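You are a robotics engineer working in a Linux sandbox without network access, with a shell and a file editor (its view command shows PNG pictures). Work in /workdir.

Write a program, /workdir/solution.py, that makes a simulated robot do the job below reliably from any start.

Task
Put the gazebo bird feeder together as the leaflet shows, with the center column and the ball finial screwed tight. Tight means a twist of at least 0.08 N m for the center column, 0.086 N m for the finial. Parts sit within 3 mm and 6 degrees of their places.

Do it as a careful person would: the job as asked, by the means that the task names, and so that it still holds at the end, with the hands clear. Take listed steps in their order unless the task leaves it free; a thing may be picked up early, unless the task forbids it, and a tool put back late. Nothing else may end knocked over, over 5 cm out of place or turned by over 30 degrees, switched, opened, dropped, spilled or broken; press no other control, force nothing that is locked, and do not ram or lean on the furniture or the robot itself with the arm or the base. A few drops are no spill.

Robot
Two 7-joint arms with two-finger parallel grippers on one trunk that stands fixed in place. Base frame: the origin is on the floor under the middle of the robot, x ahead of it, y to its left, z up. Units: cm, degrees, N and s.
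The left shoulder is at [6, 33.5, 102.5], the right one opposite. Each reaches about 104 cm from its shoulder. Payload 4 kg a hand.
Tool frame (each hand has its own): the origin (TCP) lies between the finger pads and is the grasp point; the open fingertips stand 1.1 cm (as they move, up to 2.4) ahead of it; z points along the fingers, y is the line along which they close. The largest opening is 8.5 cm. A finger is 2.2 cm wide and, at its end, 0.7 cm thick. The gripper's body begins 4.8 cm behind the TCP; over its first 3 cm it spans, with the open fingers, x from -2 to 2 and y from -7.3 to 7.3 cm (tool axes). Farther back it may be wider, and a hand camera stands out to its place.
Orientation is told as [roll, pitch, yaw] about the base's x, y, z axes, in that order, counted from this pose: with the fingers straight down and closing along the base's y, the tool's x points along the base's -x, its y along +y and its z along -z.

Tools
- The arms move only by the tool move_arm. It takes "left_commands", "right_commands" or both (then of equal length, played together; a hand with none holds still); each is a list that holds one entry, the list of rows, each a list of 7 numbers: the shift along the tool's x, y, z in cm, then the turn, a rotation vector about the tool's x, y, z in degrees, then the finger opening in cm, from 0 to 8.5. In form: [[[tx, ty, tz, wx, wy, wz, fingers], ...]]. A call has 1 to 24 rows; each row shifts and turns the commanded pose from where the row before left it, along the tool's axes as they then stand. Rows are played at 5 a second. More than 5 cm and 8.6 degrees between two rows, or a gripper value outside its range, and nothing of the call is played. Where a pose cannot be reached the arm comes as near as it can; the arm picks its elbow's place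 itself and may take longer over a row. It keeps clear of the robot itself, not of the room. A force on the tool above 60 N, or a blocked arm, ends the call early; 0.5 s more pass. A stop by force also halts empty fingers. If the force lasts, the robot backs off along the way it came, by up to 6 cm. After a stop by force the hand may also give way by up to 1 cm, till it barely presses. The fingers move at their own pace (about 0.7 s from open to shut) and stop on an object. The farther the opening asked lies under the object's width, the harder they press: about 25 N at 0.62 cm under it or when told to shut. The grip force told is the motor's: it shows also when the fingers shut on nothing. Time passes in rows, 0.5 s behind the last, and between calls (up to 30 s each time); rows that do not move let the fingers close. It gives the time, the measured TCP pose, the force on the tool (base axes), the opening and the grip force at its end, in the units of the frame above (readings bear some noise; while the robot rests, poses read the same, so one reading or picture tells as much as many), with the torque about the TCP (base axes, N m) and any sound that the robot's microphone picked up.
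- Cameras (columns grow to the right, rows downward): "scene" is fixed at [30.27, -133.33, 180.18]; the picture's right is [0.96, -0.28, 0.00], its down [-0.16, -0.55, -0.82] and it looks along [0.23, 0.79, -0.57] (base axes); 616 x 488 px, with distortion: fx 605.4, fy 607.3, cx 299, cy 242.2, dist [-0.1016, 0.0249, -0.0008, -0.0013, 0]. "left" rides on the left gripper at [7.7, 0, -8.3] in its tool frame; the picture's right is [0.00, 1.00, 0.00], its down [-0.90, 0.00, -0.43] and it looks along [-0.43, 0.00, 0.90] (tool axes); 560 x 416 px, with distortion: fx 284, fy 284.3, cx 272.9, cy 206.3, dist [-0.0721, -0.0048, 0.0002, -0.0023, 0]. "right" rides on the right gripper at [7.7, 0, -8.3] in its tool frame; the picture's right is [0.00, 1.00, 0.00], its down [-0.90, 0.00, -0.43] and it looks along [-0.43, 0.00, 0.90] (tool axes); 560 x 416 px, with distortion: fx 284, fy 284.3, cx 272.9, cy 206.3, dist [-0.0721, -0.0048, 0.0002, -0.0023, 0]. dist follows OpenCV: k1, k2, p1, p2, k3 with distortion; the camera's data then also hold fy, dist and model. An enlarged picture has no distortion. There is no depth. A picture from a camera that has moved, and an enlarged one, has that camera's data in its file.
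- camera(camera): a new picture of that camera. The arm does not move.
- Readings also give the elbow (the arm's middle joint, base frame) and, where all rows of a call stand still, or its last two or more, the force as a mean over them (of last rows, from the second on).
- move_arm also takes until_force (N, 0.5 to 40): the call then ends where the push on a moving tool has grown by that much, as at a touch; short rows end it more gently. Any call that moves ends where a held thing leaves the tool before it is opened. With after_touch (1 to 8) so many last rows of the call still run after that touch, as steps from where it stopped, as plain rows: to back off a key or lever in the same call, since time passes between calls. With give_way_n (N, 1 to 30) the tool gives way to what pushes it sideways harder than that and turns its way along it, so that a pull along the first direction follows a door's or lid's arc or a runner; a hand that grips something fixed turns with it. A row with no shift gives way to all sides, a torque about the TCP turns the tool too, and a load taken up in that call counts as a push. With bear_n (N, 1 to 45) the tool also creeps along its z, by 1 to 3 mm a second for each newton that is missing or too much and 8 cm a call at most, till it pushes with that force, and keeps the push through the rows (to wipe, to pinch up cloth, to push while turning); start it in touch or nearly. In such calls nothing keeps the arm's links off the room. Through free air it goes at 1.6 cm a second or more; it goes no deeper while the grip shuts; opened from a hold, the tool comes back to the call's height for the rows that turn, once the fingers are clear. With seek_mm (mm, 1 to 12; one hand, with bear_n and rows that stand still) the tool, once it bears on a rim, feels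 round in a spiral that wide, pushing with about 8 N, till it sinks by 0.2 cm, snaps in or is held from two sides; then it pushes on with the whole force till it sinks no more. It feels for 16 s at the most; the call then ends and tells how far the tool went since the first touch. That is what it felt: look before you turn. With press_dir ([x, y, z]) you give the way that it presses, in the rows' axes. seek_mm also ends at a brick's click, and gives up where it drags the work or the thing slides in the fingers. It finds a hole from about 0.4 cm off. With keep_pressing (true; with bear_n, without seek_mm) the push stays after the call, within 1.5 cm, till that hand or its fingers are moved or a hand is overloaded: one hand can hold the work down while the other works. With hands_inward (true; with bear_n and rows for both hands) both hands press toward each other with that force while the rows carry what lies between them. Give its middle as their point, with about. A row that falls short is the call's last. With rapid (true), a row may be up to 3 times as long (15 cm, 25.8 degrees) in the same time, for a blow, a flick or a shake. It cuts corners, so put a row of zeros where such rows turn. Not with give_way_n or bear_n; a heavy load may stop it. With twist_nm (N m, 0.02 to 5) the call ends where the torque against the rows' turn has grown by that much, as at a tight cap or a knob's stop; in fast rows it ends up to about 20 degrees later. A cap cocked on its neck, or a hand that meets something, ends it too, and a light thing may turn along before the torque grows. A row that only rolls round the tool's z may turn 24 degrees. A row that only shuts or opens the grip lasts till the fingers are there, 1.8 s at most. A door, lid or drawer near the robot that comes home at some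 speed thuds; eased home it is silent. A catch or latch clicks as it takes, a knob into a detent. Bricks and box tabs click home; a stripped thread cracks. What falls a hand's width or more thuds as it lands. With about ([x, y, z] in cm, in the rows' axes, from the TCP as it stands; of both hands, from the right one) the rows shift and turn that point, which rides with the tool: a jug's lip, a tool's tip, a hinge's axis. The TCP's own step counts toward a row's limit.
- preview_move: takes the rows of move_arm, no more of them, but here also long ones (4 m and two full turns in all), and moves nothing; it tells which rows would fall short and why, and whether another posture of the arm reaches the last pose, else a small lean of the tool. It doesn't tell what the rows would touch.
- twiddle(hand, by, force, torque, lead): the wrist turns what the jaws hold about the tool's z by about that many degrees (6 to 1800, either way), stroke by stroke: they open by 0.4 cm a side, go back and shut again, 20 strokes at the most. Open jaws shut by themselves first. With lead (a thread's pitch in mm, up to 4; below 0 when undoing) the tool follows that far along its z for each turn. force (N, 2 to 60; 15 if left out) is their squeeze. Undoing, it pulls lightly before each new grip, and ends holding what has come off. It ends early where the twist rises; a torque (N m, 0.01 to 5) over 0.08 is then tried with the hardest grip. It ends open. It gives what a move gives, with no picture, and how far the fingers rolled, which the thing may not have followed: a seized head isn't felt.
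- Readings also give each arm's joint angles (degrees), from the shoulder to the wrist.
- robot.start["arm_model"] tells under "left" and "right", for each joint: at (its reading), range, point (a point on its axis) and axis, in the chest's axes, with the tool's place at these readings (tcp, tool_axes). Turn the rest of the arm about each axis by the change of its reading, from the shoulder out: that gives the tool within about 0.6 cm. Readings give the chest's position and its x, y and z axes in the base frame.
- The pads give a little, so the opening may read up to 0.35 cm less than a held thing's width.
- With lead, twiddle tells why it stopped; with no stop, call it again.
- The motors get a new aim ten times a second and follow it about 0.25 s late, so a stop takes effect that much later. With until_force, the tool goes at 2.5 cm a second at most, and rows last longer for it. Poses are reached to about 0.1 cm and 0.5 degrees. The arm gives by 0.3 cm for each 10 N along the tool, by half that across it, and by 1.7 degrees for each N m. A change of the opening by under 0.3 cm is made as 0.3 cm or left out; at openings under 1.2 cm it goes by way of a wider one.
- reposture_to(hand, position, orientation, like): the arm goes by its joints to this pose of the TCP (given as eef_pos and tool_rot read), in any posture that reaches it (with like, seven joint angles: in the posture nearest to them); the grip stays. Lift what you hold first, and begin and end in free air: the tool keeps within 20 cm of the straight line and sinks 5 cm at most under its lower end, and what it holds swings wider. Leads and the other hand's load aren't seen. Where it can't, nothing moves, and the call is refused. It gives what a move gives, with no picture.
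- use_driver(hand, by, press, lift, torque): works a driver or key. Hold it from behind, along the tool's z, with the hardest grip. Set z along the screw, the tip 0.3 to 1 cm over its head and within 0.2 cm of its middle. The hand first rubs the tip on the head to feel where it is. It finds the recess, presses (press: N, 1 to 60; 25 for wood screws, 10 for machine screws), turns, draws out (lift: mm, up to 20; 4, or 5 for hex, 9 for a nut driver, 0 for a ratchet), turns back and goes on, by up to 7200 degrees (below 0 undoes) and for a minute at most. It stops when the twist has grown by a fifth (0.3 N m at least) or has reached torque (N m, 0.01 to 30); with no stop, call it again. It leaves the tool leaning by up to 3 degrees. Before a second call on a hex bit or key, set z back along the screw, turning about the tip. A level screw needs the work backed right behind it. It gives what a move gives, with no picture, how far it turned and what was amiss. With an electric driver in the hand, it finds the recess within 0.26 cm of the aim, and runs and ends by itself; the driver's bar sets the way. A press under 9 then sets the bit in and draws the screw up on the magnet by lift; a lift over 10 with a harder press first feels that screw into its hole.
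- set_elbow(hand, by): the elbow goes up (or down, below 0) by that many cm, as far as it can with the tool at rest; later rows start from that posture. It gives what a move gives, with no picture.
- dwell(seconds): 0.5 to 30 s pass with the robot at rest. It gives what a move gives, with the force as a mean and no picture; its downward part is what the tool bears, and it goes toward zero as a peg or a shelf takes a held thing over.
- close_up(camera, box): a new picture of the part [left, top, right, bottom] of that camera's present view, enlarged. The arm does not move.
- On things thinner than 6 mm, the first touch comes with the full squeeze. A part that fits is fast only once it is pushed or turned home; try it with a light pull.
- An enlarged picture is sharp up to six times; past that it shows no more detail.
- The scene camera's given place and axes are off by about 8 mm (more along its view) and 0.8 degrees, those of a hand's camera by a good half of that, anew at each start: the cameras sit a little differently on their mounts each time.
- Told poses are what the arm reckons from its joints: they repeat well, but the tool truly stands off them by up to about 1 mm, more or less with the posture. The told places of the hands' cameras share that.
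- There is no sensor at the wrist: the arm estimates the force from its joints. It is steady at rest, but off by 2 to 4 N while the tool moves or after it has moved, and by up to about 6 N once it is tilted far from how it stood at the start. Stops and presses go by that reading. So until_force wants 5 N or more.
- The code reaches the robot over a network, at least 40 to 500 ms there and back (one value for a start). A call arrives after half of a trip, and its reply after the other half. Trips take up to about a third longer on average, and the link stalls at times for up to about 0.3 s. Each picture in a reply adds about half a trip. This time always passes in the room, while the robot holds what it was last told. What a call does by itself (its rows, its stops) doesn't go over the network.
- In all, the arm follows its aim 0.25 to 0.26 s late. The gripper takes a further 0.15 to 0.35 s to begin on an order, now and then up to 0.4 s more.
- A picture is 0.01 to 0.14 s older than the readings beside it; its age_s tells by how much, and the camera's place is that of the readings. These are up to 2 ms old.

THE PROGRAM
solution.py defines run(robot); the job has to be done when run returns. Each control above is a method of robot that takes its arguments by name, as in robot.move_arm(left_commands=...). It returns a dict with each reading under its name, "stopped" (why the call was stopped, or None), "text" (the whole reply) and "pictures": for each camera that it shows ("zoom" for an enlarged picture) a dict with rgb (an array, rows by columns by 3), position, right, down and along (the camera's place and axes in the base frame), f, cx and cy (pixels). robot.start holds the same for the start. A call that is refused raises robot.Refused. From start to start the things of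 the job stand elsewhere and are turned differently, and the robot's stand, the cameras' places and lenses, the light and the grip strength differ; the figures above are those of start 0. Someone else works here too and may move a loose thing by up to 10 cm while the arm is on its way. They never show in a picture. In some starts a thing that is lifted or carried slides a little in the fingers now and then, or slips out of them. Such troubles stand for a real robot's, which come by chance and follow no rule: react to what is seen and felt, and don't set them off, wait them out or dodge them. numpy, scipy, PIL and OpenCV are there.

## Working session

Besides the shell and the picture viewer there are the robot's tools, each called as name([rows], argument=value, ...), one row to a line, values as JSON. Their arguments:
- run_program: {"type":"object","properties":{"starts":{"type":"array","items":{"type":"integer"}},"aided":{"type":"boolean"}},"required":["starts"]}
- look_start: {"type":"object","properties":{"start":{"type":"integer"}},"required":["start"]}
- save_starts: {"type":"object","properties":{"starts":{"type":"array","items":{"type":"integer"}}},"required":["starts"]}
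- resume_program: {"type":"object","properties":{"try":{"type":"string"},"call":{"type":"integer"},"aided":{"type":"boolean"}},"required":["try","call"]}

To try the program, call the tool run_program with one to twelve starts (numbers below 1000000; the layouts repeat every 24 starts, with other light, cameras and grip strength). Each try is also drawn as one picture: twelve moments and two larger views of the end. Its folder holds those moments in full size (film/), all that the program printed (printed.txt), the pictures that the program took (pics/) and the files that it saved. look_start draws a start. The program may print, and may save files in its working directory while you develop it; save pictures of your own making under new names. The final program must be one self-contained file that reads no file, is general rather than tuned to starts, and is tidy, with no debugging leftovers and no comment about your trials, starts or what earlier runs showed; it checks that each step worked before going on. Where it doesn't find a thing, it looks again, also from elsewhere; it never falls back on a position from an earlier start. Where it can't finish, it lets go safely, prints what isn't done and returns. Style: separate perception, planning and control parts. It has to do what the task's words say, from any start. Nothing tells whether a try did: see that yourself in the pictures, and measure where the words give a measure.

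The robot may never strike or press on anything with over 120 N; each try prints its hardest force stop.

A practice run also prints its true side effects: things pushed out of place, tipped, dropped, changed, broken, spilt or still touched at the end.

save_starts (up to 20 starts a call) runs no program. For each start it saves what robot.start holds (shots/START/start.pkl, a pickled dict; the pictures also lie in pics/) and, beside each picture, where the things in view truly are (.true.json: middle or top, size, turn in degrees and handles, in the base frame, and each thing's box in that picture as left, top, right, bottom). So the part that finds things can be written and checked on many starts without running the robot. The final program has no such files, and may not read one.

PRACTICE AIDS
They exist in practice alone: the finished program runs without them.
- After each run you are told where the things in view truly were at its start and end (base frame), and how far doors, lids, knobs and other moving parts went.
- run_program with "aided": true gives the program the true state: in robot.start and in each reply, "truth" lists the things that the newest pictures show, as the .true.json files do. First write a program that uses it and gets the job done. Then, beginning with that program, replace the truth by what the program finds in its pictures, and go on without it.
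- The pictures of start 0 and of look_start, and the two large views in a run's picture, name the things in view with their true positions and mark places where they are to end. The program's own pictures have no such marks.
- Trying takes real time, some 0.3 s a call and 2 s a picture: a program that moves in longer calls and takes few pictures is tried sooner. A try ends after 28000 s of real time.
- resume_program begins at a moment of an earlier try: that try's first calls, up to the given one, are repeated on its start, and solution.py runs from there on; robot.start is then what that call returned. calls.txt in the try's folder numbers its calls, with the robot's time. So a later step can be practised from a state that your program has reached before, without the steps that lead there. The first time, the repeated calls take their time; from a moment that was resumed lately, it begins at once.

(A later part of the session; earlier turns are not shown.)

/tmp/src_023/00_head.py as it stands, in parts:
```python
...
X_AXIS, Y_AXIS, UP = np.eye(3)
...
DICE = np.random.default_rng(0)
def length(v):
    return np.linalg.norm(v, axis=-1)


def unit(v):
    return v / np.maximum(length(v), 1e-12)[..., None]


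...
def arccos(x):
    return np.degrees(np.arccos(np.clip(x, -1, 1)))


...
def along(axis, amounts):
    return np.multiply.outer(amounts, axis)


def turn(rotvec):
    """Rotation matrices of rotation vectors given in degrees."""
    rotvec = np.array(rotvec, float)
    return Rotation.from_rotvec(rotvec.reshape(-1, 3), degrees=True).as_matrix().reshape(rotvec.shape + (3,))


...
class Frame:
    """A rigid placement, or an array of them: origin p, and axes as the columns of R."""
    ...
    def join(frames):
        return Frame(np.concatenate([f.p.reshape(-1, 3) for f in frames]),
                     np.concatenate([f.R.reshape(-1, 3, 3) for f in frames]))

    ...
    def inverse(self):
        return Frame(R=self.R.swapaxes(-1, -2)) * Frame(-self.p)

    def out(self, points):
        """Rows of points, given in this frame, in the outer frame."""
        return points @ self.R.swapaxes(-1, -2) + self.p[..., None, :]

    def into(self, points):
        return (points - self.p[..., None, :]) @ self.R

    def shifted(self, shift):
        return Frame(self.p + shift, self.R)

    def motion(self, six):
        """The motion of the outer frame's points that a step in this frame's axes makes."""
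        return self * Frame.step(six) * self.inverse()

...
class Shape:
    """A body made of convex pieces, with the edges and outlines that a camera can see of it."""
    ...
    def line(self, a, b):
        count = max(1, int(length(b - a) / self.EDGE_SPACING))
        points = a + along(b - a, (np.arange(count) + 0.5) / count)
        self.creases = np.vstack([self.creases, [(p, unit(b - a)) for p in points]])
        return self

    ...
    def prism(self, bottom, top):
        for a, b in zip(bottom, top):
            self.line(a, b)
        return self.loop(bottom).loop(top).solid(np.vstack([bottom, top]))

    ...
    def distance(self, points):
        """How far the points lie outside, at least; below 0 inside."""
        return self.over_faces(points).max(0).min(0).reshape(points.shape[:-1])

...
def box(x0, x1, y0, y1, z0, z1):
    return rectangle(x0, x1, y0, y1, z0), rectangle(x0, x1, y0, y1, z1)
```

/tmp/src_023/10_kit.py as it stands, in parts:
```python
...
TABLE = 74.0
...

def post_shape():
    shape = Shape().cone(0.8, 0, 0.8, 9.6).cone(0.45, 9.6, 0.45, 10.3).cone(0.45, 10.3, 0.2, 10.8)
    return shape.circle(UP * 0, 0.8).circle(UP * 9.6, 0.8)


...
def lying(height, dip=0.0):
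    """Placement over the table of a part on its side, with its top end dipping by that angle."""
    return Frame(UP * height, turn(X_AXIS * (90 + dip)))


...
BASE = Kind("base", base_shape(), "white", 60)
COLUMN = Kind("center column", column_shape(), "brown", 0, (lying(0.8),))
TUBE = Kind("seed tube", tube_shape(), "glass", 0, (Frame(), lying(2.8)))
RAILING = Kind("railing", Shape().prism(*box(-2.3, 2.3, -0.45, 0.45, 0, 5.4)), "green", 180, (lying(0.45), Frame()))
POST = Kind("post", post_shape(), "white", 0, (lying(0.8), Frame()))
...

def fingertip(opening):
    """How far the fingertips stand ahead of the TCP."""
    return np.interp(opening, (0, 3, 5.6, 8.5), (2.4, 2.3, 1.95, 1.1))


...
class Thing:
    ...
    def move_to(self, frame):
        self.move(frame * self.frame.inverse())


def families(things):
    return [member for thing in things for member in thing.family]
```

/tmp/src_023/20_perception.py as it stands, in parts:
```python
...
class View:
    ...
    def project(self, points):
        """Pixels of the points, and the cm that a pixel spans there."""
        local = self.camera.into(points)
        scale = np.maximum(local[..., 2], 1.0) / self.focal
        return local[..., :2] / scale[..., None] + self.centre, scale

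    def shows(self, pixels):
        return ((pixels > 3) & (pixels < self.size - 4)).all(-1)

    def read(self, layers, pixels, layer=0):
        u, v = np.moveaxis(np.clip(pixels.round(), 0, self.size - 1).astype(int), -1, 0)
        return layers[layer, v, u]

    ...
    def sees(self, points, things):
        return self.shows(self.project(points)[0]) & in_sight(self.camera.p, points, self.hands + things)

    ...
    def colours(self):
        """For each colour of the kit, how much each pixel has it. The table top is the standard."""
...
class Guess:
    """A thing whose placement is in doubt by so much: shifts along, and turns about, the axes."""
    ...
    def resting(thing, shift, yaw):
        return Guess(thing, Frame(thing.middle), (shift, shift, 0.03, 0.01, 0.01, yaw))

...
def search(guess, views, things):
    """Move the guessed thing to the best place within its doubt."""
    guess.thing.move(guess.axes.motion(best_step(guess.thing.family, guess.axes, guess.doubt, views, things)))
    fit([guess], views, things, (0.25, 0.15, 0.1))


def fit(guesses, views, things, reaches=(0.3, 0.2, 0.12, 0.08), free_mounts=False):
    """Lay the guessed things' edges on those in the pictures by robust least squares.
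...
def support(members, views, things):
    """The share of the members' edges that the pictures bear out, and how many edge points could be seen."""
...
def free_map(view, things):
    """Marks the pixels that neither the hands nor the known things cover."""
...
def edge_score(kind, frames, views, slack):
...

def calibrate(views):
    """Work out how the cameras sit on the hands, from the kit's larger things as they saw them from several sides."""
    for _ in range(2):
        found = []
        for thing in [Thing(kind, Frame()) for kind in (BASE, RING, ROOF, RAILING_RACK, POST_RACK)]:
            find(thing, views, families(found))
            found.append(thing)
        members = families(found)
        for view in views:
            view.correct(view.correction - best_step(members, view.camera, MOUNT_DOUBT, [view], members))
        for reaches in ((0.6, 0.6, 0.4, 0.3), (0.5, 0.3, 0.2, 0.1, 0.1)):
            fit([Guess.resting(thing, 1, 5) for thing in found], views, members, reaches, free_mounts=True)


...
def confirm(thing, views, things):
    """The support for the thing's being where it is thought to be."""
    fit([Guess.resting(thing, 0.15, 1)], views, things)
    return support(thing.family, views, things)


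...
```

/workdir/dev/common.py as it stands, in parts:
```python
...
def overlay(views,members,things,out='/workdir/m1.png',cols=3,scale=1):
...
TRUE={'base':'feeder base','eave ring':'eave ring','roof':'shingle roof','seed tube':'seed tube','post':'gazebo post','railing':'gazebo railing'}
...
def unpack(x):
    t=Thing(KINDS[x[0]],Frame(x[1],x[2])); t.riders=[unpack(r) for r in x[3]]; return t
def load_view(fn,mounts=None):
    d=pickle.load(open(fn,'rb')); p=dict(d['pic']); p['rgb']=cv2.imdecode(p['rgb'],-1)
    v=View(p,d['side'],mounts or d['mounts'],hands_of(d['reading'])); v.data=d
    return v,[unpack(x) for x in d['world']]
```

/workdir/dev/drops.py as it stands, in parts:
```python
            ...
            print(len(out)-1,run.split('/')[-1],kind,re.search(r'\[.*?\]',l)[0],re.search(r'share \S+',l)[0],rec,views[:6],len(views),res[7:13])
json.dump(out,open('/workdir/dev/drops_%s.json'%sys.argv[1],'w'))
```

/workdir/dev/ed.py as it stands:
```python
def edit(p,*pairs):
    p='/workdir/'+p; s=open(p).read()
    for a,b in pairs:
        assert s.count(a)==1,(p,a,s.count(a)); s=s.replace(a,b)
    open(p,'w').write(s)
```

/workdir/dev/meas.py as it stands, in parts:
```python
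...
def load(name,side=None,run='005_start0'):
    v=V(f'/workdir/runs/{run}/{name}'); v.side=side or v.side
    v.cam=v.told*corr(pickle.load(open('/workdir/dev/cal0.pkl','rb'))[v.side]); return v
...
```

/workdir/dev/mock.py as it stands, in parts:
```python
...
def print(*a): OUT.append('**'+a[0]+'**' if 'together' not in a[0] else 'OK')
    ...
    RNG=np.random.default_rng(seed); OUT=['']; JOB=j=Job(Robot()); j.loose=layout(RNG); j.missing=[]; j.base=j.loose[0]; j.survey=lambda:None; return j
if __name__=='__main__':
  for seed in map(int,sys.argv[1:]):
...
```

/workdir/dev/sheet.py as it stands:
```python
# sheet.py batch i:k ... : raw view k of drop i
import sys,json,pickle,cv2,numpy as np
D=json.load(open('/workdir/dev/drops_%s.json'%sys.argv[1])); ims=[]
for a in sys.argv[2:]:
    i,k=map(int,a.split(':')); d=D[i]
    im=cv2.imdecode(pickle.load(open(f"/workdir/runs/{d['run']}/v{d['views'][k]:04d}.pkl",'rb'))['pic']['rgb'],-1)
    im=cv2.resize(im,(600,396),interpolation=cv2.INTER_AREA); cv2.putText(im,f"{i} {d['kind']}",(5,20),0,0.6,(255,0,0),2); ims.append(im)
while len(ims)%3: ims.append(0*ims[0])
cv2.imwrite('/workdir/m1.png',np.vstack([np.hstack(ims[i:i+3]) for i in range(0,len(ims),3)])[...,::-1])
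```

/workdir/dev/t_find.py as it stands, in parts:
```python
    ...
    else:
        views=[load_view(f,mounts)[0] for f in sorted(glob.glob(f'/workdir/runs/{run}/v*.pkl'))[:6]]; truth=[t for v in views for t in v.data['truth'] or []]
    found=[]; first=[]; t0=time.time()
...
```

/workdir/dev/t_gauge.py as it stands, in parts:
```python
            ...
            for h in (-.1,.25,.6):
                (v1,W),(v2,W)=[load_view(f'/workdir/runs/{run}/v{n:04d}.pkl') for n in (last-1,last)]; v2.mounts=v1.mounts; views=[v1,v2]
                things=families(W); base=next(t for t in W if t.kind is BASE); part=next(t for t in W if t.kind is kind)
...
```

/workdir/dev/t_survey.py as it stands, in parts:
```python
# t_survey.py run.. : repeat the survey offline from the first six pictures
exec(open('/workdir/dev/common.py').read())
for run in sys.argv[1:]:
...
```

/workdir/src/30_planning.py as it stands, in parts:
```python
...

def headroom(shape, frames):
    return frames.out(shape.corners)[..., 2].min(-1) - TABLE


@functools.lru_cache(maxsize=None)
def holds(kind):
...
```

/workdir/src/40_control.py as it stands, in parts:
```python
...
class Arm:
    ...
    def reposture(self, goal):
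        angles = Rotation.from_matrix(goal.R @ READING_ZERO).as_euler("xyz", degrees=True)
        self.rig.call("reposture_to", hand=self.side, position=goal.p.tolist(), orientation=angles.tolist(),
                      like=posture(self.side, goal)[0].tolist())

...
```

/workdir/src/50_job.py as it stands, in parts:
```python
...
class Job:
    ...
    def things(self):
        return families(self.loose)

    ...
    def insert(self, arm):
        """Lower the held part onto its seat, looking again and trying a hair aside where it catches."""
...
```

View /workdir/m1.png

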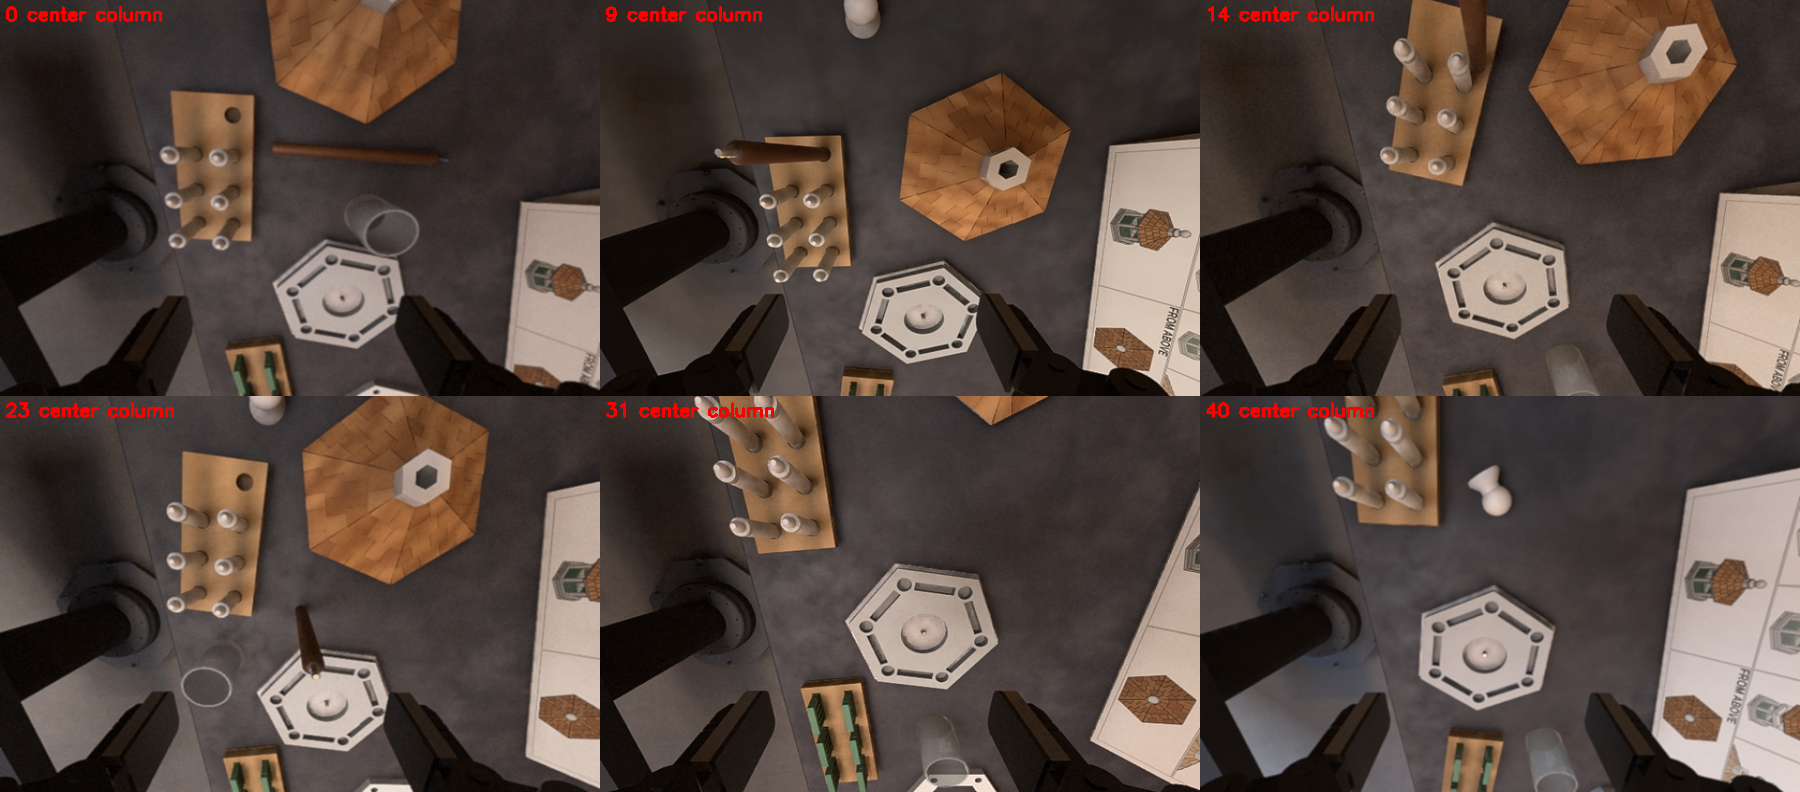

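```bash
cd /workdir && python3 dev/sheet.py 025 3:3 12:3 17:3 25:3 34:3 43:3 13:0 18:0 19:0 27:0 35:0 5:0
```

```text
(no output)
```

View /workdir/m1.png

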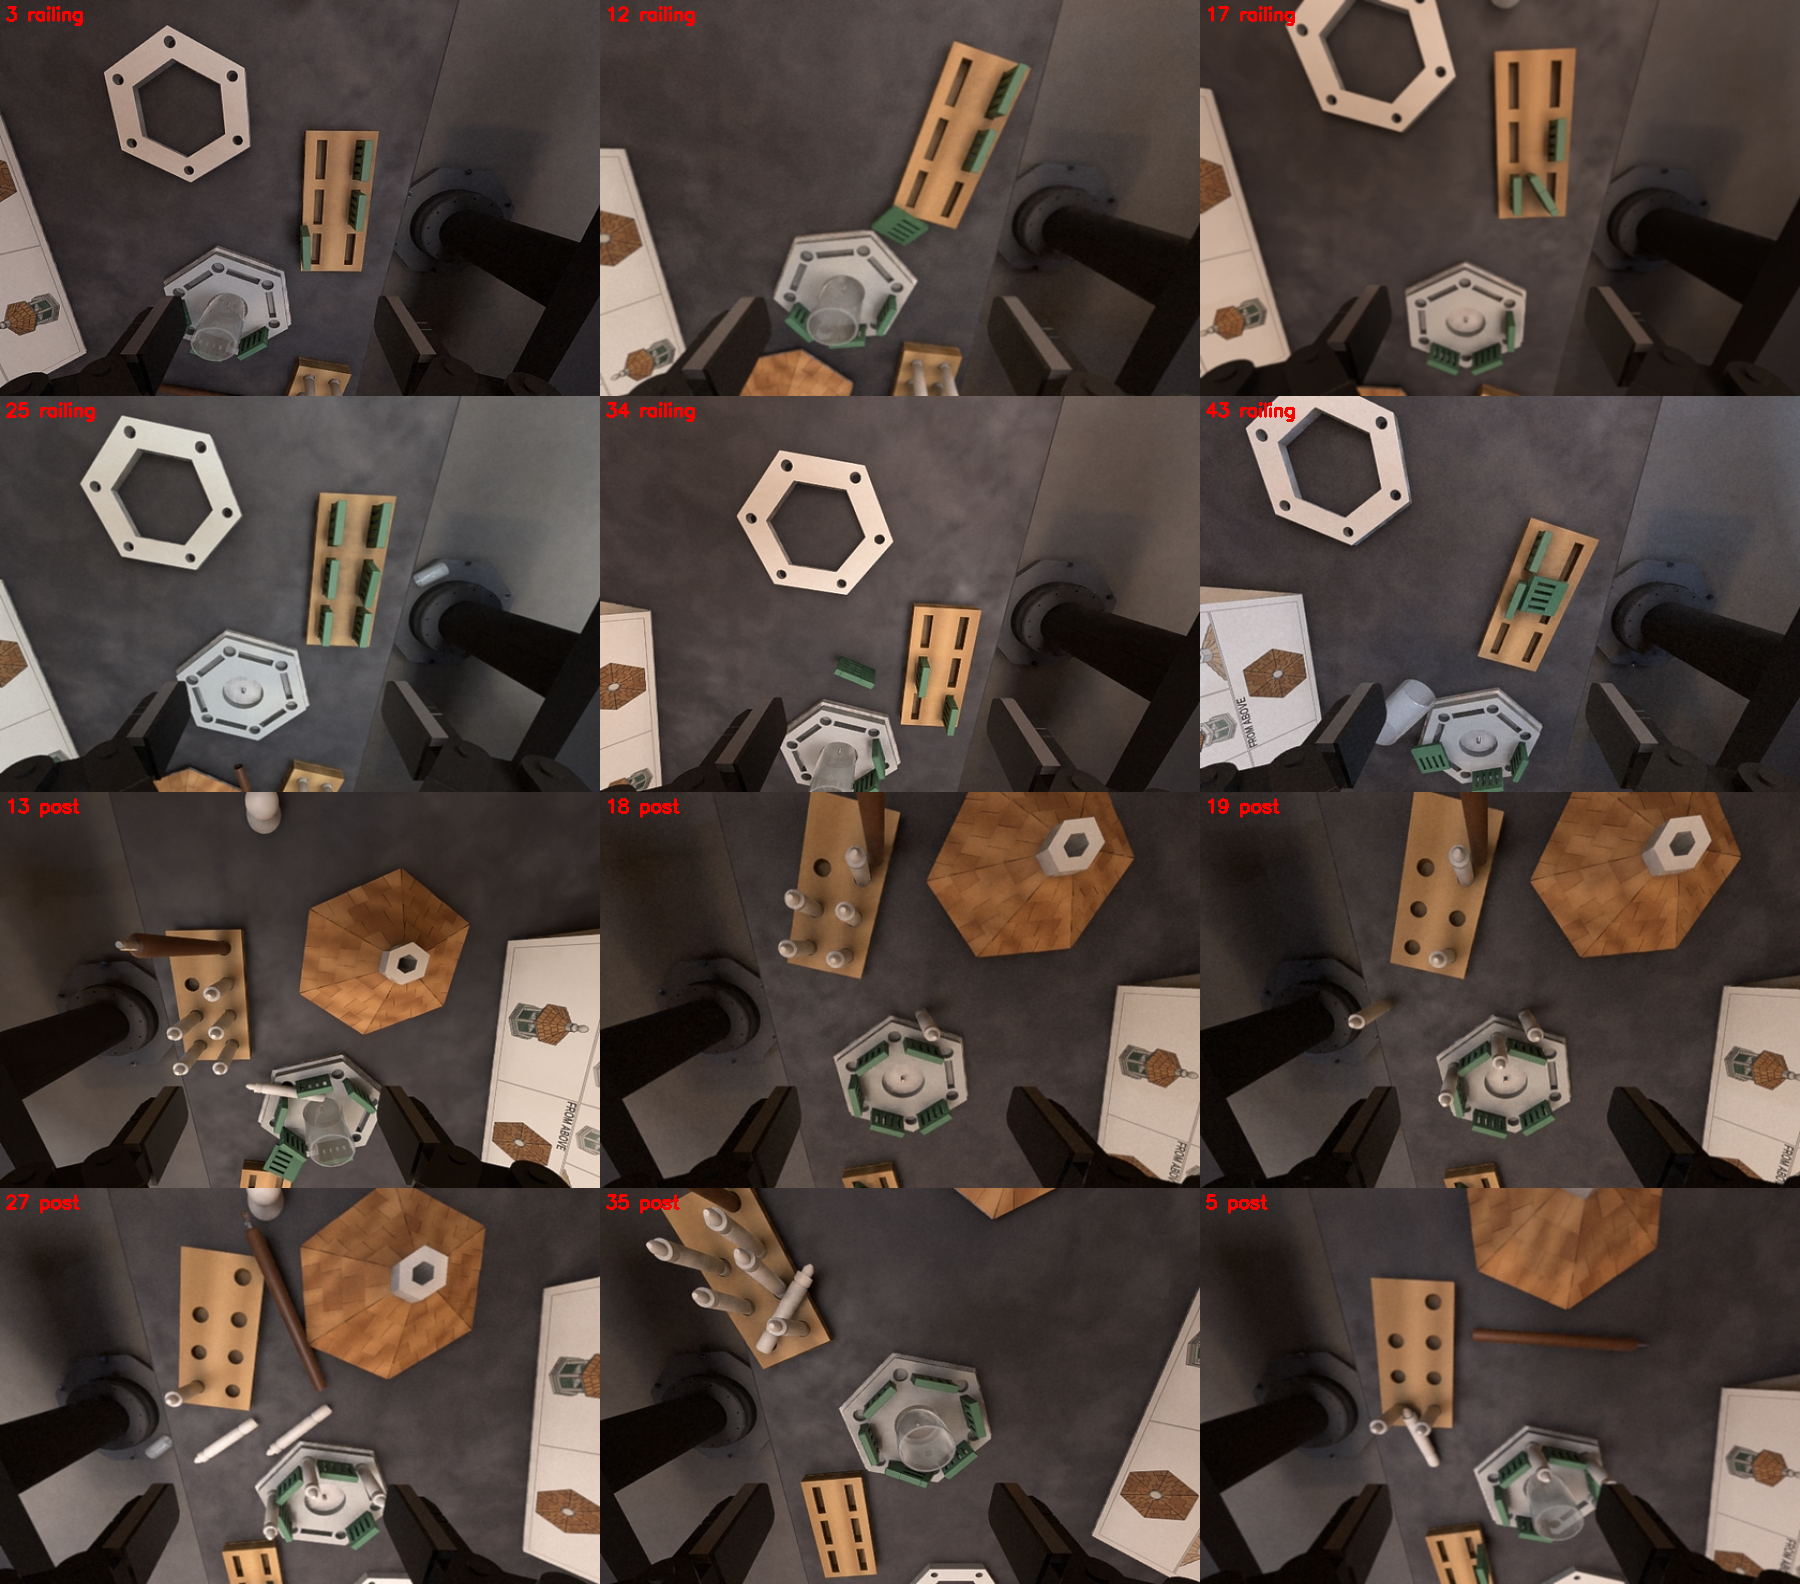

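```bash
cd /workdir && cp -r src /tmp/src_025 && cat > dev/rect.py <<'EOF'
exec(open('/workdir/dev/common.py').read())
best=[]
for run in ('023_start48','023_start52'):
  for fn in sorted(glob.glob(f'/workdir/runs/{run}/v*.pkl'))[25:110]:
    d=pickle.load(open(fn,'rb')); w=families([unpack(x) for x in d['world']]); eye=np.array(d['pic']['position'])
    for i,t in enumerate(w):
        if t.kind is RAILING:
            e=t.frame.into(eye)-UP*2.7; q=abs(unit(e)[1])*d['pic']['f']/length(e)
            best.append((q,fn,i))
best.sort(reverse=True); ims=[]; used=set()
for q,fn,i in best:
    if fn in used: continue
    v,w=load_view(fn); w=families(w); t=w[i]; s=np.sign(t.frame.into(v.camera.p)[1])
    face=t.frame.out(np.array([(x,s*.45,z) for x in(-2,-1,0,1,2) for z in (1.5,2,3,4,5)]))
    if v.sees(face,w).mean()<0.95: continue
    used.add(fn); fit([Guess.resting(t,.2,2)],[v],w)
    X,Z=np.meshgrid(np.arange(-3,3,1/70),np.arange(6,-.5,-1/70)); P=t.frame.out(np.stack([X,0*X+s*.45,Z],-1).reshape(-1,3))
    im=cv2.remap(cv2.imdecode(v.data['pic']['rgb'],-1),v.project(P)[0].reshape(X.shape+(2,)).astype(np.float32),None,cv2.INTER_CUBIC)
    im=(255*(im/255)**.6).astype(np.uint8)
    for x in range(-2,3): cv2.line(im,((x+3)*70,0),((x+3)*70,20),(255,0,0))
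    for z in range(0,6): cv2.line(im,(0,(6-z)*70),(60,(6-z)*70),(255,0,0)); cv2.putText(im,str(z),(0,(6-z)*70),0,.5,(255,255,0))
    ims.append(im)
    if len(ims)==4: break
Image.fromarray(np.hstack(ims)).save('/workdir/m1.png')
EOF
python3 dev/rect.py
```

```text
Traceback (most recent call last):
  File "/workdir/dev/rect.py", line 8, in <module>
    e=t.frame.into(eye)-UP*2.7; q=abs(unit(e)[1])*d['pic']['f']/length(e)
                                      ~~~~~~~^^^
IndexError: index 1 is out of bounds for axis 0 with size 1
```

View /workdir/m1.png

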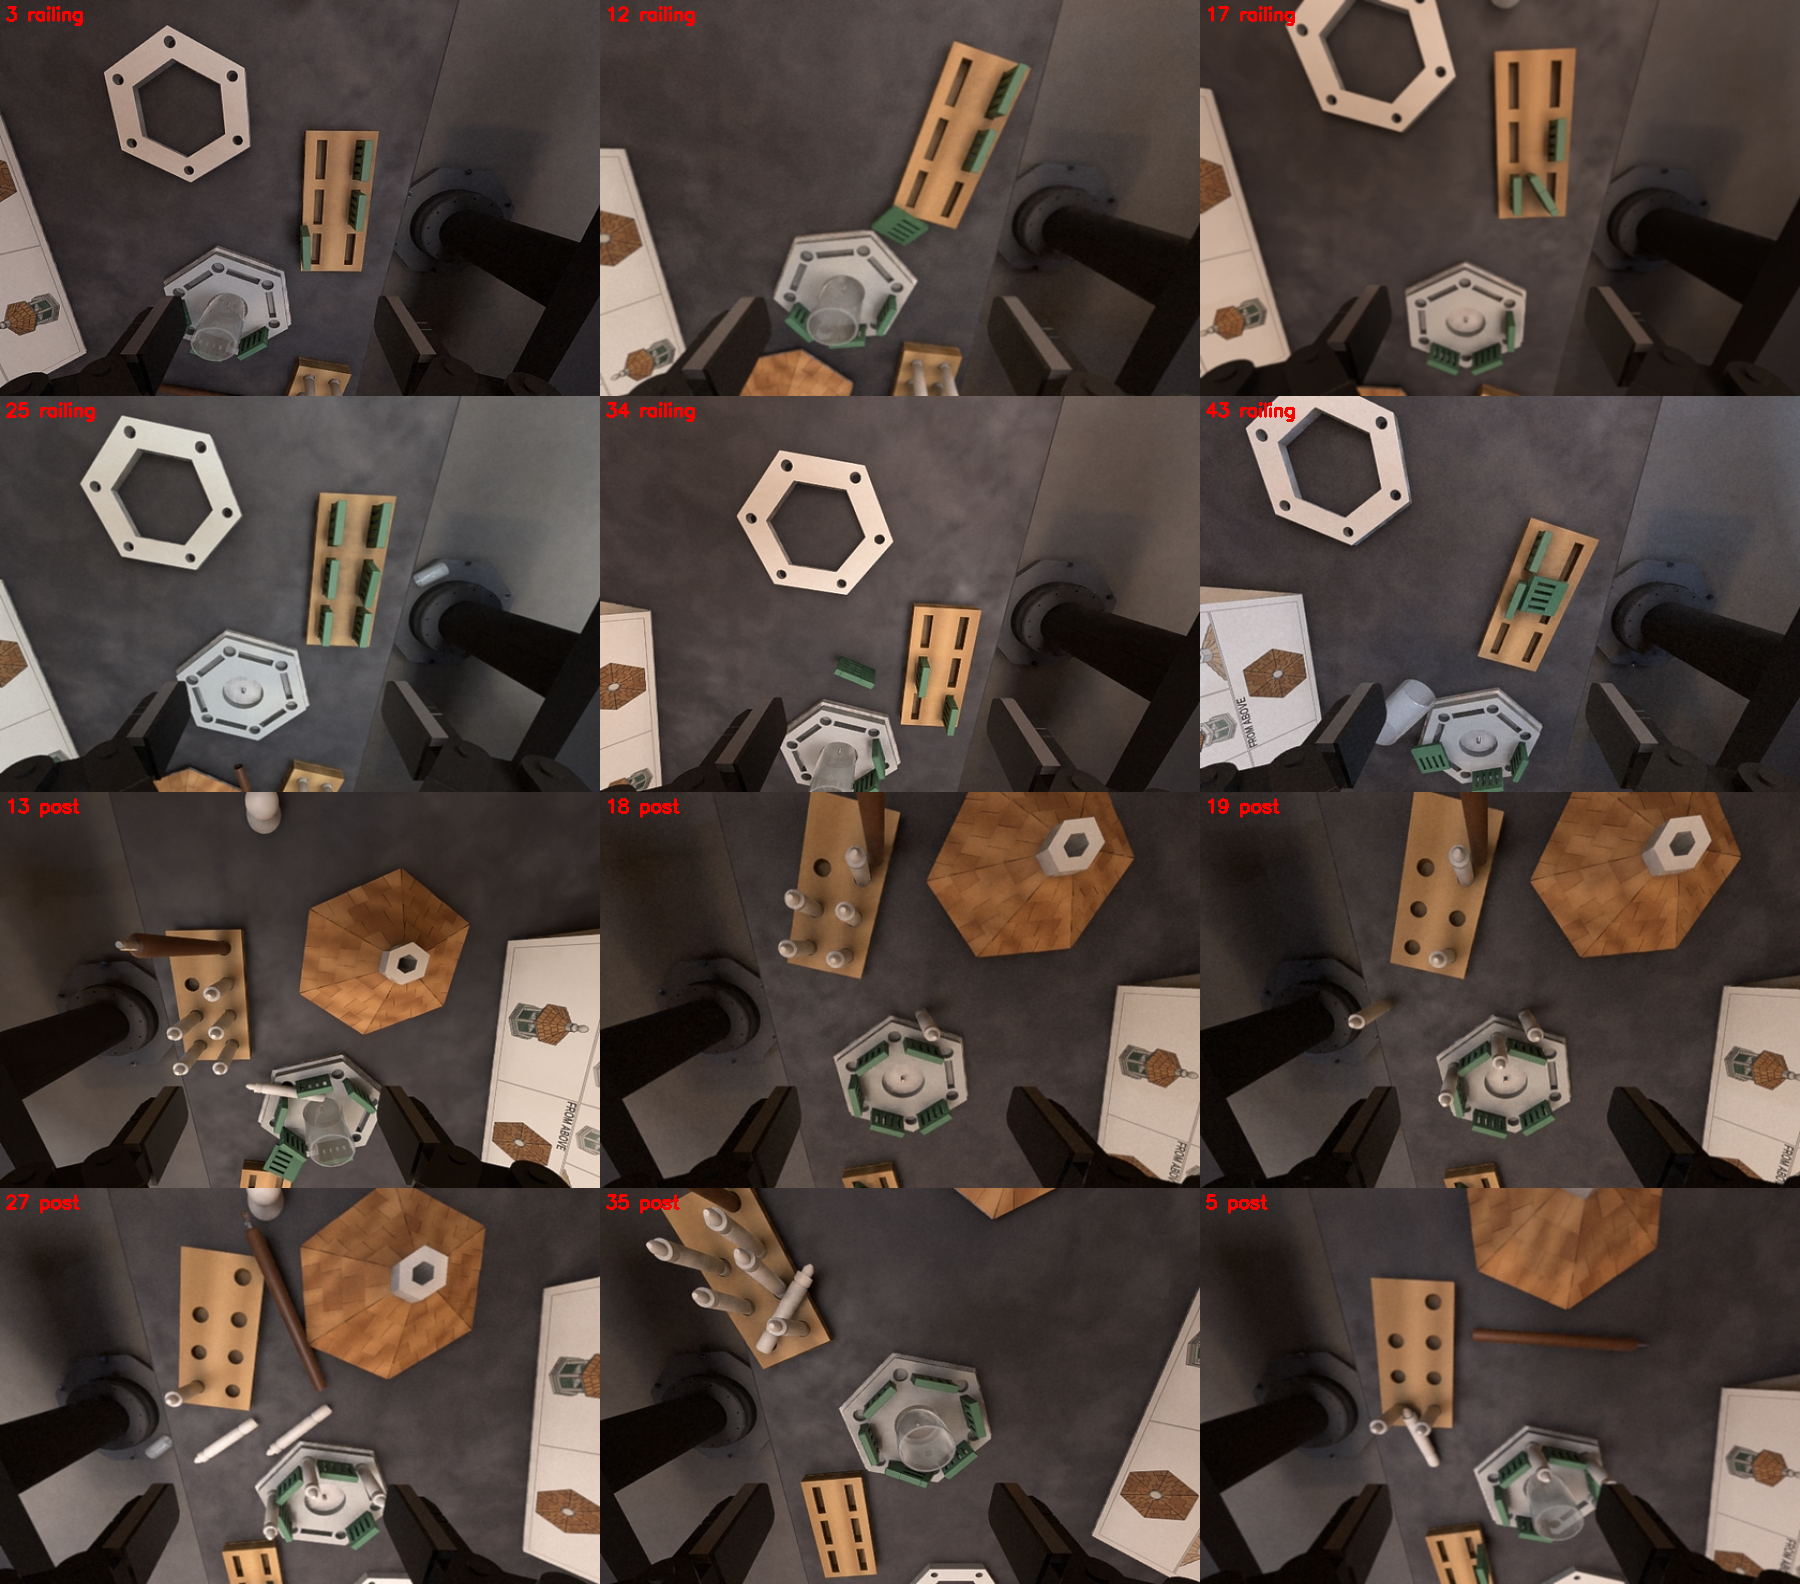

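```bash
cd /workdir && sed -i 's/e=t.frame.into(eye)-UP/e=t.frame.into(eye)[0]-UP/; s/t.frame.into(v.camera.p)\[1\]/t.frame.into(v.camera.p)[0,1]/' dev/rect.py && rm m1.png && python3 dev/rect.py && sed -n 1,119p src/00_head.py | grep -v '^$'
```

```text
"""Assembles the gazebo bird feeder: column, seed tube, railings, posts, eave ring, roof, finial.
The file has six parts: geometry, the kit's shapes, perception, planning, control, and the job.
Lengths are in cm, angles in degrees, forces in N, all in the robot's base frame unless told otherwise.
"""
import contextlib
import functools
import itertools
from dataclasses import dataclass
import cv2
import numpy as np
from scipy.optimize import linear_sum_assignment
from scipy.sparse.csgraph import dijkstra
from scipy.spatial import ConvexHull
from scipy.spatial.transform import Rotation
# ======================================================================================================
# Geometry
# ======================================================================================================
X_AXIS, Y_AXIS, UP = np.eye(3)
FINGERS_DOWN = np.diag([1.0, -1.0, -1.0])
DICE = np.random.default_rng(0)
def length(v):
    return np.linalg.norm(v, axis=-1)
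def unit(v):
    return v / np.maximum(length(v), 1e-12)[..., None]
def heading(degrees):
    """Level unit vector(s) at that angle from the x axis."""
    a = np.radians(degrees)
    return np.stack([np.cos(a), np.sin(a), np.zeros_like(a)], -1)
def bearing(v):
    return np.degrees(np.arctan2(v[..., 1], v[..., 0]))
def arccos(x):
    return np.degrees(np.arccos(np.clip(x, -1, 1)))
def wrap(angle, period=360.0):
    return (angle + period / 2) % period - period / 2
def along(axis, amounts):
    return np.multiply.outer(amounts, axis)
def turn(rotvec):
    """Rotation matrices of rotation vectors given in degrees."""
    rotvec = np.array(rotvec, float)
    return Rotation.from_rotvec(rotvec.reshape(-1, 3), degrees=True).as_matrix().reshape(rotvec.shape + (3,))
def turn_of(matrix):
    return Rotation.from_matrix(np.array(matrix)).as_rotvec(degrees=True)
class Frame:
    """A rigid placement, or an array of them: origin p, and axes as the columns of R."""
    def __init__(self, p=(0, 0, 0), R=np.eye(3)):
        p, R = np.asarray(p, float), np.asarray(R, float)
        count = np.broadcast_shapes(p.shape[:-1], R.shape[:-2])
        self.p, self.R = np.broadcast_to(p, count + (3,)), np.broadcast_to(R, count + (3, 3))
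    @staticmethod
    def upright(p, yaw=0.0):
        return Frame(p, turn(along(UP, yaw)))
    @staticmethod
    def step(six):
        """The placement reached by a shift and a rotation vector."""
        return Frame(six[..., :3], turn(six[..., 3:]))
    @staticmethod
    def join(frames):
        return Frame(np.concatenate([f.p.reshape(-1, 3) for f in frames]),
                     np.concatenate([f.R.reshape(-1, 3, 3) for f in frames]))
    def __len__(self):
        return len(self.p)
    def __getitem__(self, index):
        return Frame(self.p[index], self.R[index])
    def __mul__(self, other):
        return Frame(self.p + (self.R @ other.p[..., None])[..., 0], self.R @ other.R)
    def inverse(self):
        return Frame(R=self.R.swapaxes(-1, -2)) * Frame(-self.p)
    def out(self, points):
        """Rows of points, given in this frame, in the outer frame."""
        return points @ self.R.swapaxes(-1, -2) + self.p[..., None, :]
    def into(self, points):
        return (points - self.p[..., None, :]) @ self.R
    def shifted(self, shift):
        return Frame(self.p + shift, self.R)
    def motion(self, six):
        """The motion of the outer frame's points that a step in this frame's axes makes."""
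        return self * Frame.step(six) * self.inverse()
    @property
    def z(self):
        return self.R[..., 2]
    @property
```

View /workdir/m1.png

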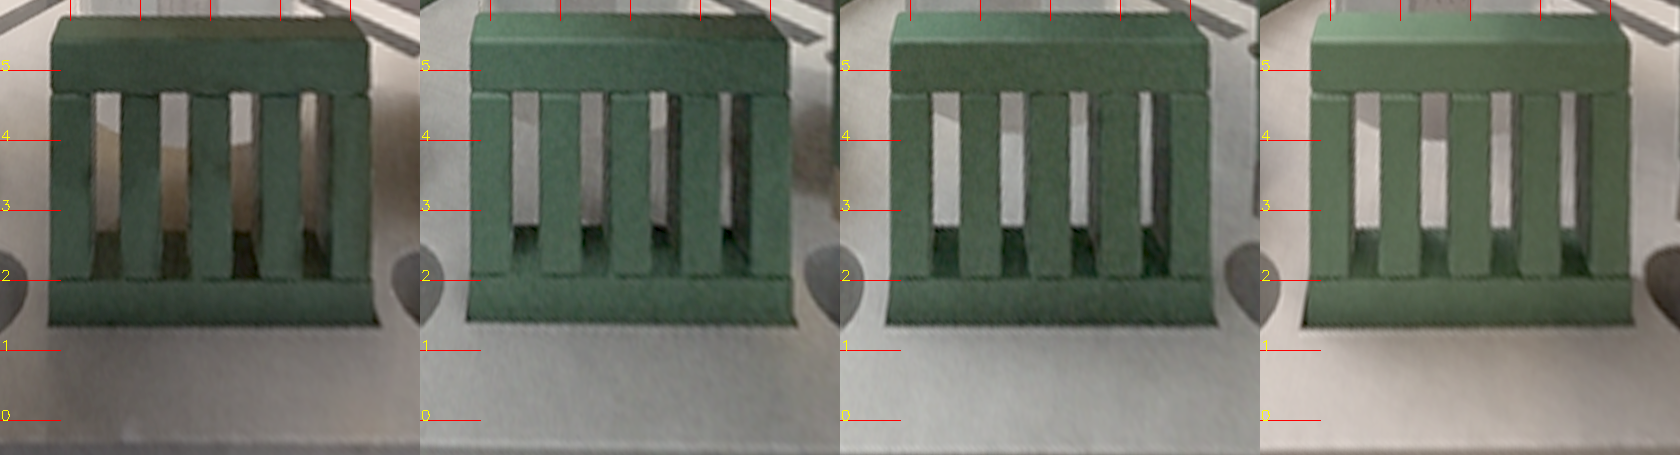

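```bash
cd /workdir && cat > /tmp/e.py <<'EOF'
import sys; sys.path.insert(0,'dev')
from ed import edit
edit('src/10_kit.py',
('''def post_shape():''','''def railing_shape():
    shape = Shape().prism(*box(-2.3, 2.3, -0.45, 0.45, 0, 5.4))
    for x, y in itertools.product((-1.7, -1.3, -0.7, -0.3, 0.3, 0.7, 1.3, 1.7), (-0.45, 0.45)):
        shape.line(np.array([x, y, 2.05]), np.array([x, y, 4.7]))
    return shape


def post_shape():'''),
('Shape().prism(*box(-2.3, 2.3, -0.45, 0.45, 0, 5.4)), "green"','railing_shape(), "green"'),
('"brown", 0, (lying(0.8),))','"brown", 0, (lying(0.8), Frame()))'),
('''def fingertip(opening):''','''def headroom(shape, frames):
    return frames.out(shape.corners)[..., 2].min(-1) - TABLE


def fingertip(opening):'''))
edit('src/30_planning.py',('''def headroom(shape, frames):
    return frames.out(shape.corners)[..., 2].min(-1) - TABLE


''',''))
edit('src/20_perception.py',('''def calibrate(views):''','''def likeness(kind, frames, views, things, slack):
    """How well a part, placed each way, agrees with the pictures in colour and edges while it keeps out of other things."""
    skin = kind.shape.skin
    inward = np.array([skin[length(skin - point) < 1.7].mean(0) for point in skin[::1 + len(skin) // 30]])
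    points = frames.out(inward)
    buried = points[..., 2] < TABLE
    for thing in things:
        buried |= thing.kind.shape.distance(thing.frame.into(points)) < 0
    total = count = 0
    for view in views:
        pixels = view.project(points)[0]
        free = view.shows(pixels) * view.read(free_map(view, []), pixels).astype(np.float32)
        total, count = total + view.read(view.colours[kind.colour], pixels) * free, count + free
    return np.where(buried, -0.5, total / (count + 0.5)).mean(1) + 1.5 * edge_score(kind, frames, views, slack)


def tumble(thing, views, things):
    """The likeliest placement of a part that has fallen, bred from a swarm of ways in which it could have landed."""
    kind, count = thing.kind, 6000
    middle = Frame(kind.shape.skin.mean(0))
    agility = np.repeat([1, np.degrees(1.5 / length(middle.into(kind.shape.skin)).max())], 3)
    frames = Frame(thing.middle + DICE.normal(0, DICE.choice((2, 6, 12), (count, 1)), (count, 3)),
                   turn(DICE.normal(0, DICE.choice((4, 25, 120, 120), (count, 1)), (count, 3))) @ thing.frame.R) * middle.inverse()
    heights = max(headroom(kind.shape, thing.frame), 3) * DICE.uniform(0, 1, count) ** 2
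    frames = frames.shifted(along(UP, heights - headroom(kind.shape, frames)))
    for spread, kept in np.geomspace((1.5, 200), (0.1, 10), 10):
        best = frames[np.argsort(-likeness(kind, frames, views, things, 0.1 + 0.3 * spread))[:int(kept)]]
        changes = middle.motion(DICE.normal(0, spread * DICE.uniform(0.2, 1.5, (1500, 1)), (1500, 6)) * agility)
        frames = Frame.join([best, best[DICE.integers(len(best), size=1500)] * changes])
    return frames[0]


def find_fallen(thing, hints, views, things):
    """Look for a part that may stand or lean any way. Puts it at the likeliest place and gives its support there."""
    kind, findings = thing.kind, []
    middle = Frame(UP * kind.shape.corners[:, 2].max() / 2)
    upsets = middle * Frame(R=turn(along(Y_AXIS, np.arange(0, 360, 90 if kind is RAILING else 180)))) * middle.inverse()
    for frame in Frame.join([frame * upsets for frame in [tumble(thing, views, things) for _ in range(3)] + hints]):
        thing.move_to(frame)
        search(Guess(thing, frame * middle, (0.2, 0.2, 0.5, 2, 2, 2)), views, things)
        share, count = support([thing], views, things)
        share *= count / (count + 10)
        findings.append((share + likeness(kind, thing.frame[None], views, things, 0.1)[0], share, thing.frame))
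    _, share, frame = max(findings, key=lambda finding: finding[0])
    thing.move_to(frame)
    return share


def calibrate(views):'''))
EOF
python3 /tmp/e.py; cat > dev/t_fall.py <<'EOF'
exec(open('/workdir/dev/common.py').read())
import json
from multiprocessing import Pool
B=sys.argv[1]; D=json.load(open('/workdir/dev/drops_%s.json'%B))
def case(i):
    d=D[i]; run='/workdir/runs/'+d['run']; s=pickle.load(open(f"{run}/s{d['rec']:04d}.pkl",'rb'))
    loose=[unpack(x) for x in s['world']]; part=families(loose)[s['part']]; loose.remove(part)
    views=[load_view(f'{run}/v{n:04d}.pkl',s['mounts'])[0] for n in d['views'][:int(os.environ.get('NV',6))]]
    return d,s,loose,part,views
def one(i):
    try: d,s,loose,part,views=case(i)
    except Exception as e: return f'{i} skip'
    t0=time.time(); things=families(loose)
    for t in loose: confirm(t,views,things)
    share=find_fallen(part,[],views,things)
    m=part.frame.p+part.frame.z*part.kind.shape.corners[:,2].max()/2
    c=[x for v in views for x in v.data['truth'] or [] if x['name']==TRUE.get(part.kind.name)]; e=''
    if c: x=min(c,key=lambda x:length(x['centre']-m)); e=f"err {length(m-x['centre']):.2f} truetilt {x['tilt']}"
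    pickle.dump((np.array(part.frame.p),np.array(part.frame.R)),open(f'/tmp/fall_{B}_{i}.pkl','wb'))
    n=[support([part],[v],things)[1] for v in views]; ims=[]
    for k in np.argsort(n)[::-1][:2]:
        v=views[k]; overlay([v],[part],things,f'/tmp/o{i}.png',scale=1); u=v.project(m)[0].ravel(); r=max(70,np.ptp(v.project(part.skin)[0],axis=0).max()*.6)
        ims.append(np.array(Image.open(f'/tmp/o{i}.png').crop((u[0]-r,u[1]-r,u[0]+r,u[1]+r)).resize((200,200),Image.BICUBIC)))
    im=np.hstack(ims); cv2.putText(im,str(i),(3,15),0,.5,(255,255,0),2); Image.fromarray(im).save(f'/tmp/fall_{i}.png')
    return f"{i} {part.kind.name[:7]} {m.round(1)} tilt {arccos(part.frame.z[2]):.0f} sup {share:.2f}/{sum(n)} like {likeness(part.kind,part.frame[None],views,things,.1)[0]:.2f} {e} {time.time()-t0:.0f}s"
if __name__=='__main__':
    ids=[int(a) for a in sys.argv[2:]] or [i for i,d in enumerate(D) if len(d['views'])>=6]
    with Pool(min(4,os.cpu_count())) as p:
        for r in p.imap(one,ids): print(r,flush=True)
EOF
cat > dev/fs.py <<'EOF'
import sys,numpy as np
from PIL import Image
ims=[np.array(Image.open(f'/tmp/fall_{i}.png')) for i in sys.argv[1:]]
while len(ims)%4: ims.append(0*ims[0])
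Image.fromarray(np.vstack([np.hstack(ims[i:i+4]) for i in range(0,len(ims),4)])).save('/workdir/m1.png')
EOF
nproc; timeout 570 python3 dev/t_fall.py 025
```

```text
2
0 center  [73.3 21.7 74.6] tilt 90 sup 0.51/651 like 1.11  14s
1 seed tu [73.9 14.1 78.6] tilt 0 sup 0.87/719 like 1.11 err 0.20 truetilt 0 12s
2 railing [ 59.3 -11.5  78.6] tilt 94 sup 0.64/565 like 1.29 err 1.64 truetilt 0 11s
3 railing [ 60.9 -11.7  79. ] tilt 0 sup 0.64/501 like 1.31 err 0.14 truetilt 0 11s
4 post [95.5  2.  74.9] tilt 88 sup 0.45/392 like 1.45 err 19.19 truetilt 0 11s
5 post [55.1 10.3 76.3] tilt 69 sup 0.77/420 like 1.86 err 0.30 truetilt 70 12s
6 eave ri [87.  -8.3 74.6] tilt 0 sup 0.89/1332 like 1.68 err 0.16 truetilt 180 12s
8 finial [70.6 -1.5 86.9] tilt 1 sup 0.59/351 like 1.39  11s
9 center  [57.  23.9 84.8] tilt 6 sup 0.82/347 like 1.48  14s
10 seed tu [ 70.8 -33.5  78.9] tilt 1 sup 0.81/395 like 1.07 err 0.23 truetilt 0 14s
11 railing [ 56.  -17.1  79.2] tilt 79 sup 0.51/437 like 1.34 err 1.91 truetilt 0 11s
12 railing [ 61.9 -13.1  75.8] tilt 98 sup 0.79/588 like 1.66 err 0.28 truetilt 100 12s
13 post [63.3  2.4 77.3] tilt 89 sup 0.58/388 like 1.59 err 0.17 truetilt 90 12s
14 center  [64.  31.9 84.7] tilt 180 sup 0.82/261 like 1.29  14s
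16 railing [ 56.1 -18.7  80.2] tilt 77 sup 0.60/418 like 1.52 err 2.92 truetilt 0 11s
17 railing [ 57.7 -18.6  78.9] tilt 85 sup 0.64/409 like 1.50 err 0.24 truetilt 90 11s
18 post [72.2  3.7 76.2] tilt 88 sup 0.63/268 like 0.63 err 10.77 truetilt 0 12s
19 post [57.1  2.9 76.3] tilt 91 sup 0.45/321 like 1.08 err 5.66 truetilt 0 12s
20 eave ri [64.7 -6.7 78.5] tilt 32 sup 0.89/1718 like 1.84 err 0.18 truetilt 32 12s
21 roof [68.4 20.4 80.3] tilt 1 sup 0.62/1327 like 1.37 err 0.17 truetilt 1 12s
22 finial [ 74.4 -28.7  75.6] tilt 91 sup 0.67/274 like 1.60  11s
23 center  [65.9 14.1 84.2] tilt 0 sup 0.87/592 like 1.62  14s
24 seed tu [64.8  1.9 79.4] tilt 98 sup 0.34/481 like 0.79 err 46.24 truetilt 68 13s
25 railing [ 54.8 -17.8  79.9] tilt 46 sup 0.66/432 like 1.47 err 2.50 truetilt 13 12s
26 post [61.9 14.6 74.6] tilt 89 sup 0.77/468 like 1.97 err 0.20 truetilt 90 13s
27 post [65.3 10.2 74.6] tilt 89 sup 0.79/425 like 1.85 err 0.19 truetilt 90 13s
28 eave ri [ 74.2 -26.1  74.6] tilt 0 sup 0.90/1300 like 1.77 err 0.19 truetilt 0 13s
29 roof [75.5 28.2 78.7] tilt 1 sup 0.76/1112 like 1.40 err 0.06 truetilt 0 14s
30 finial [68.7 24.6 75.4] tilt 93 sup 0.72/322 like 1.66  12s
31 center  [57.1 38.2 84.9] tilt 173 sup 0.81/129 like 1.08  15s
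32 seed tu [87.  -5.  76.8] tilt 89 sup 0.70/688 like 1.39 err 0.20 truetilt 90 14s
33 railing [73.8 24.9 74.7] tilt 89 sup 0.74/429 like 1.64 err 0.30 truetilt 90 11s
34 railing [66.7 -5.8 76.5] tilt 87 sup 0.49/630 like 1.53 err 0.54 truetilt 90 11s
35 post [54.7 26.4 77.2] tilt 89 sup 0.60/237 like 1.60  11s
36 post [55.7 24.7 77.1] tilt 89 sup 0.59/255 like 1.56 err 0.17 truetilt 90 11s
37 eave ri [68.3 -5.1 76.3] tilt 10 sup 0.92/1773 like 1.93 err 0.23 truetilt 10 12s
38 roof [72.7 36.  78.8] tilt 0 sup 0.76/662 like 1.49 err 0.18 truetilt 0 11s
39 finial [95.9  3.9 78. ] tilt 52 sup 0.30/356 like 1.30  10s
40 center  [56.  37.9 83.8] tilt 150 sup 0.55/82 like 0.97  12s
41 seed tu [74.6  2.9 76.4] tilt 90 sup 0.83/633 like 1.59 err 0.40 truetilt 90 12s
43 railing [ 57.4 -17.3  77.8] tilt 61 sup 0.80/437 like 1.58 err 0.15 truetilt 62 10s
```

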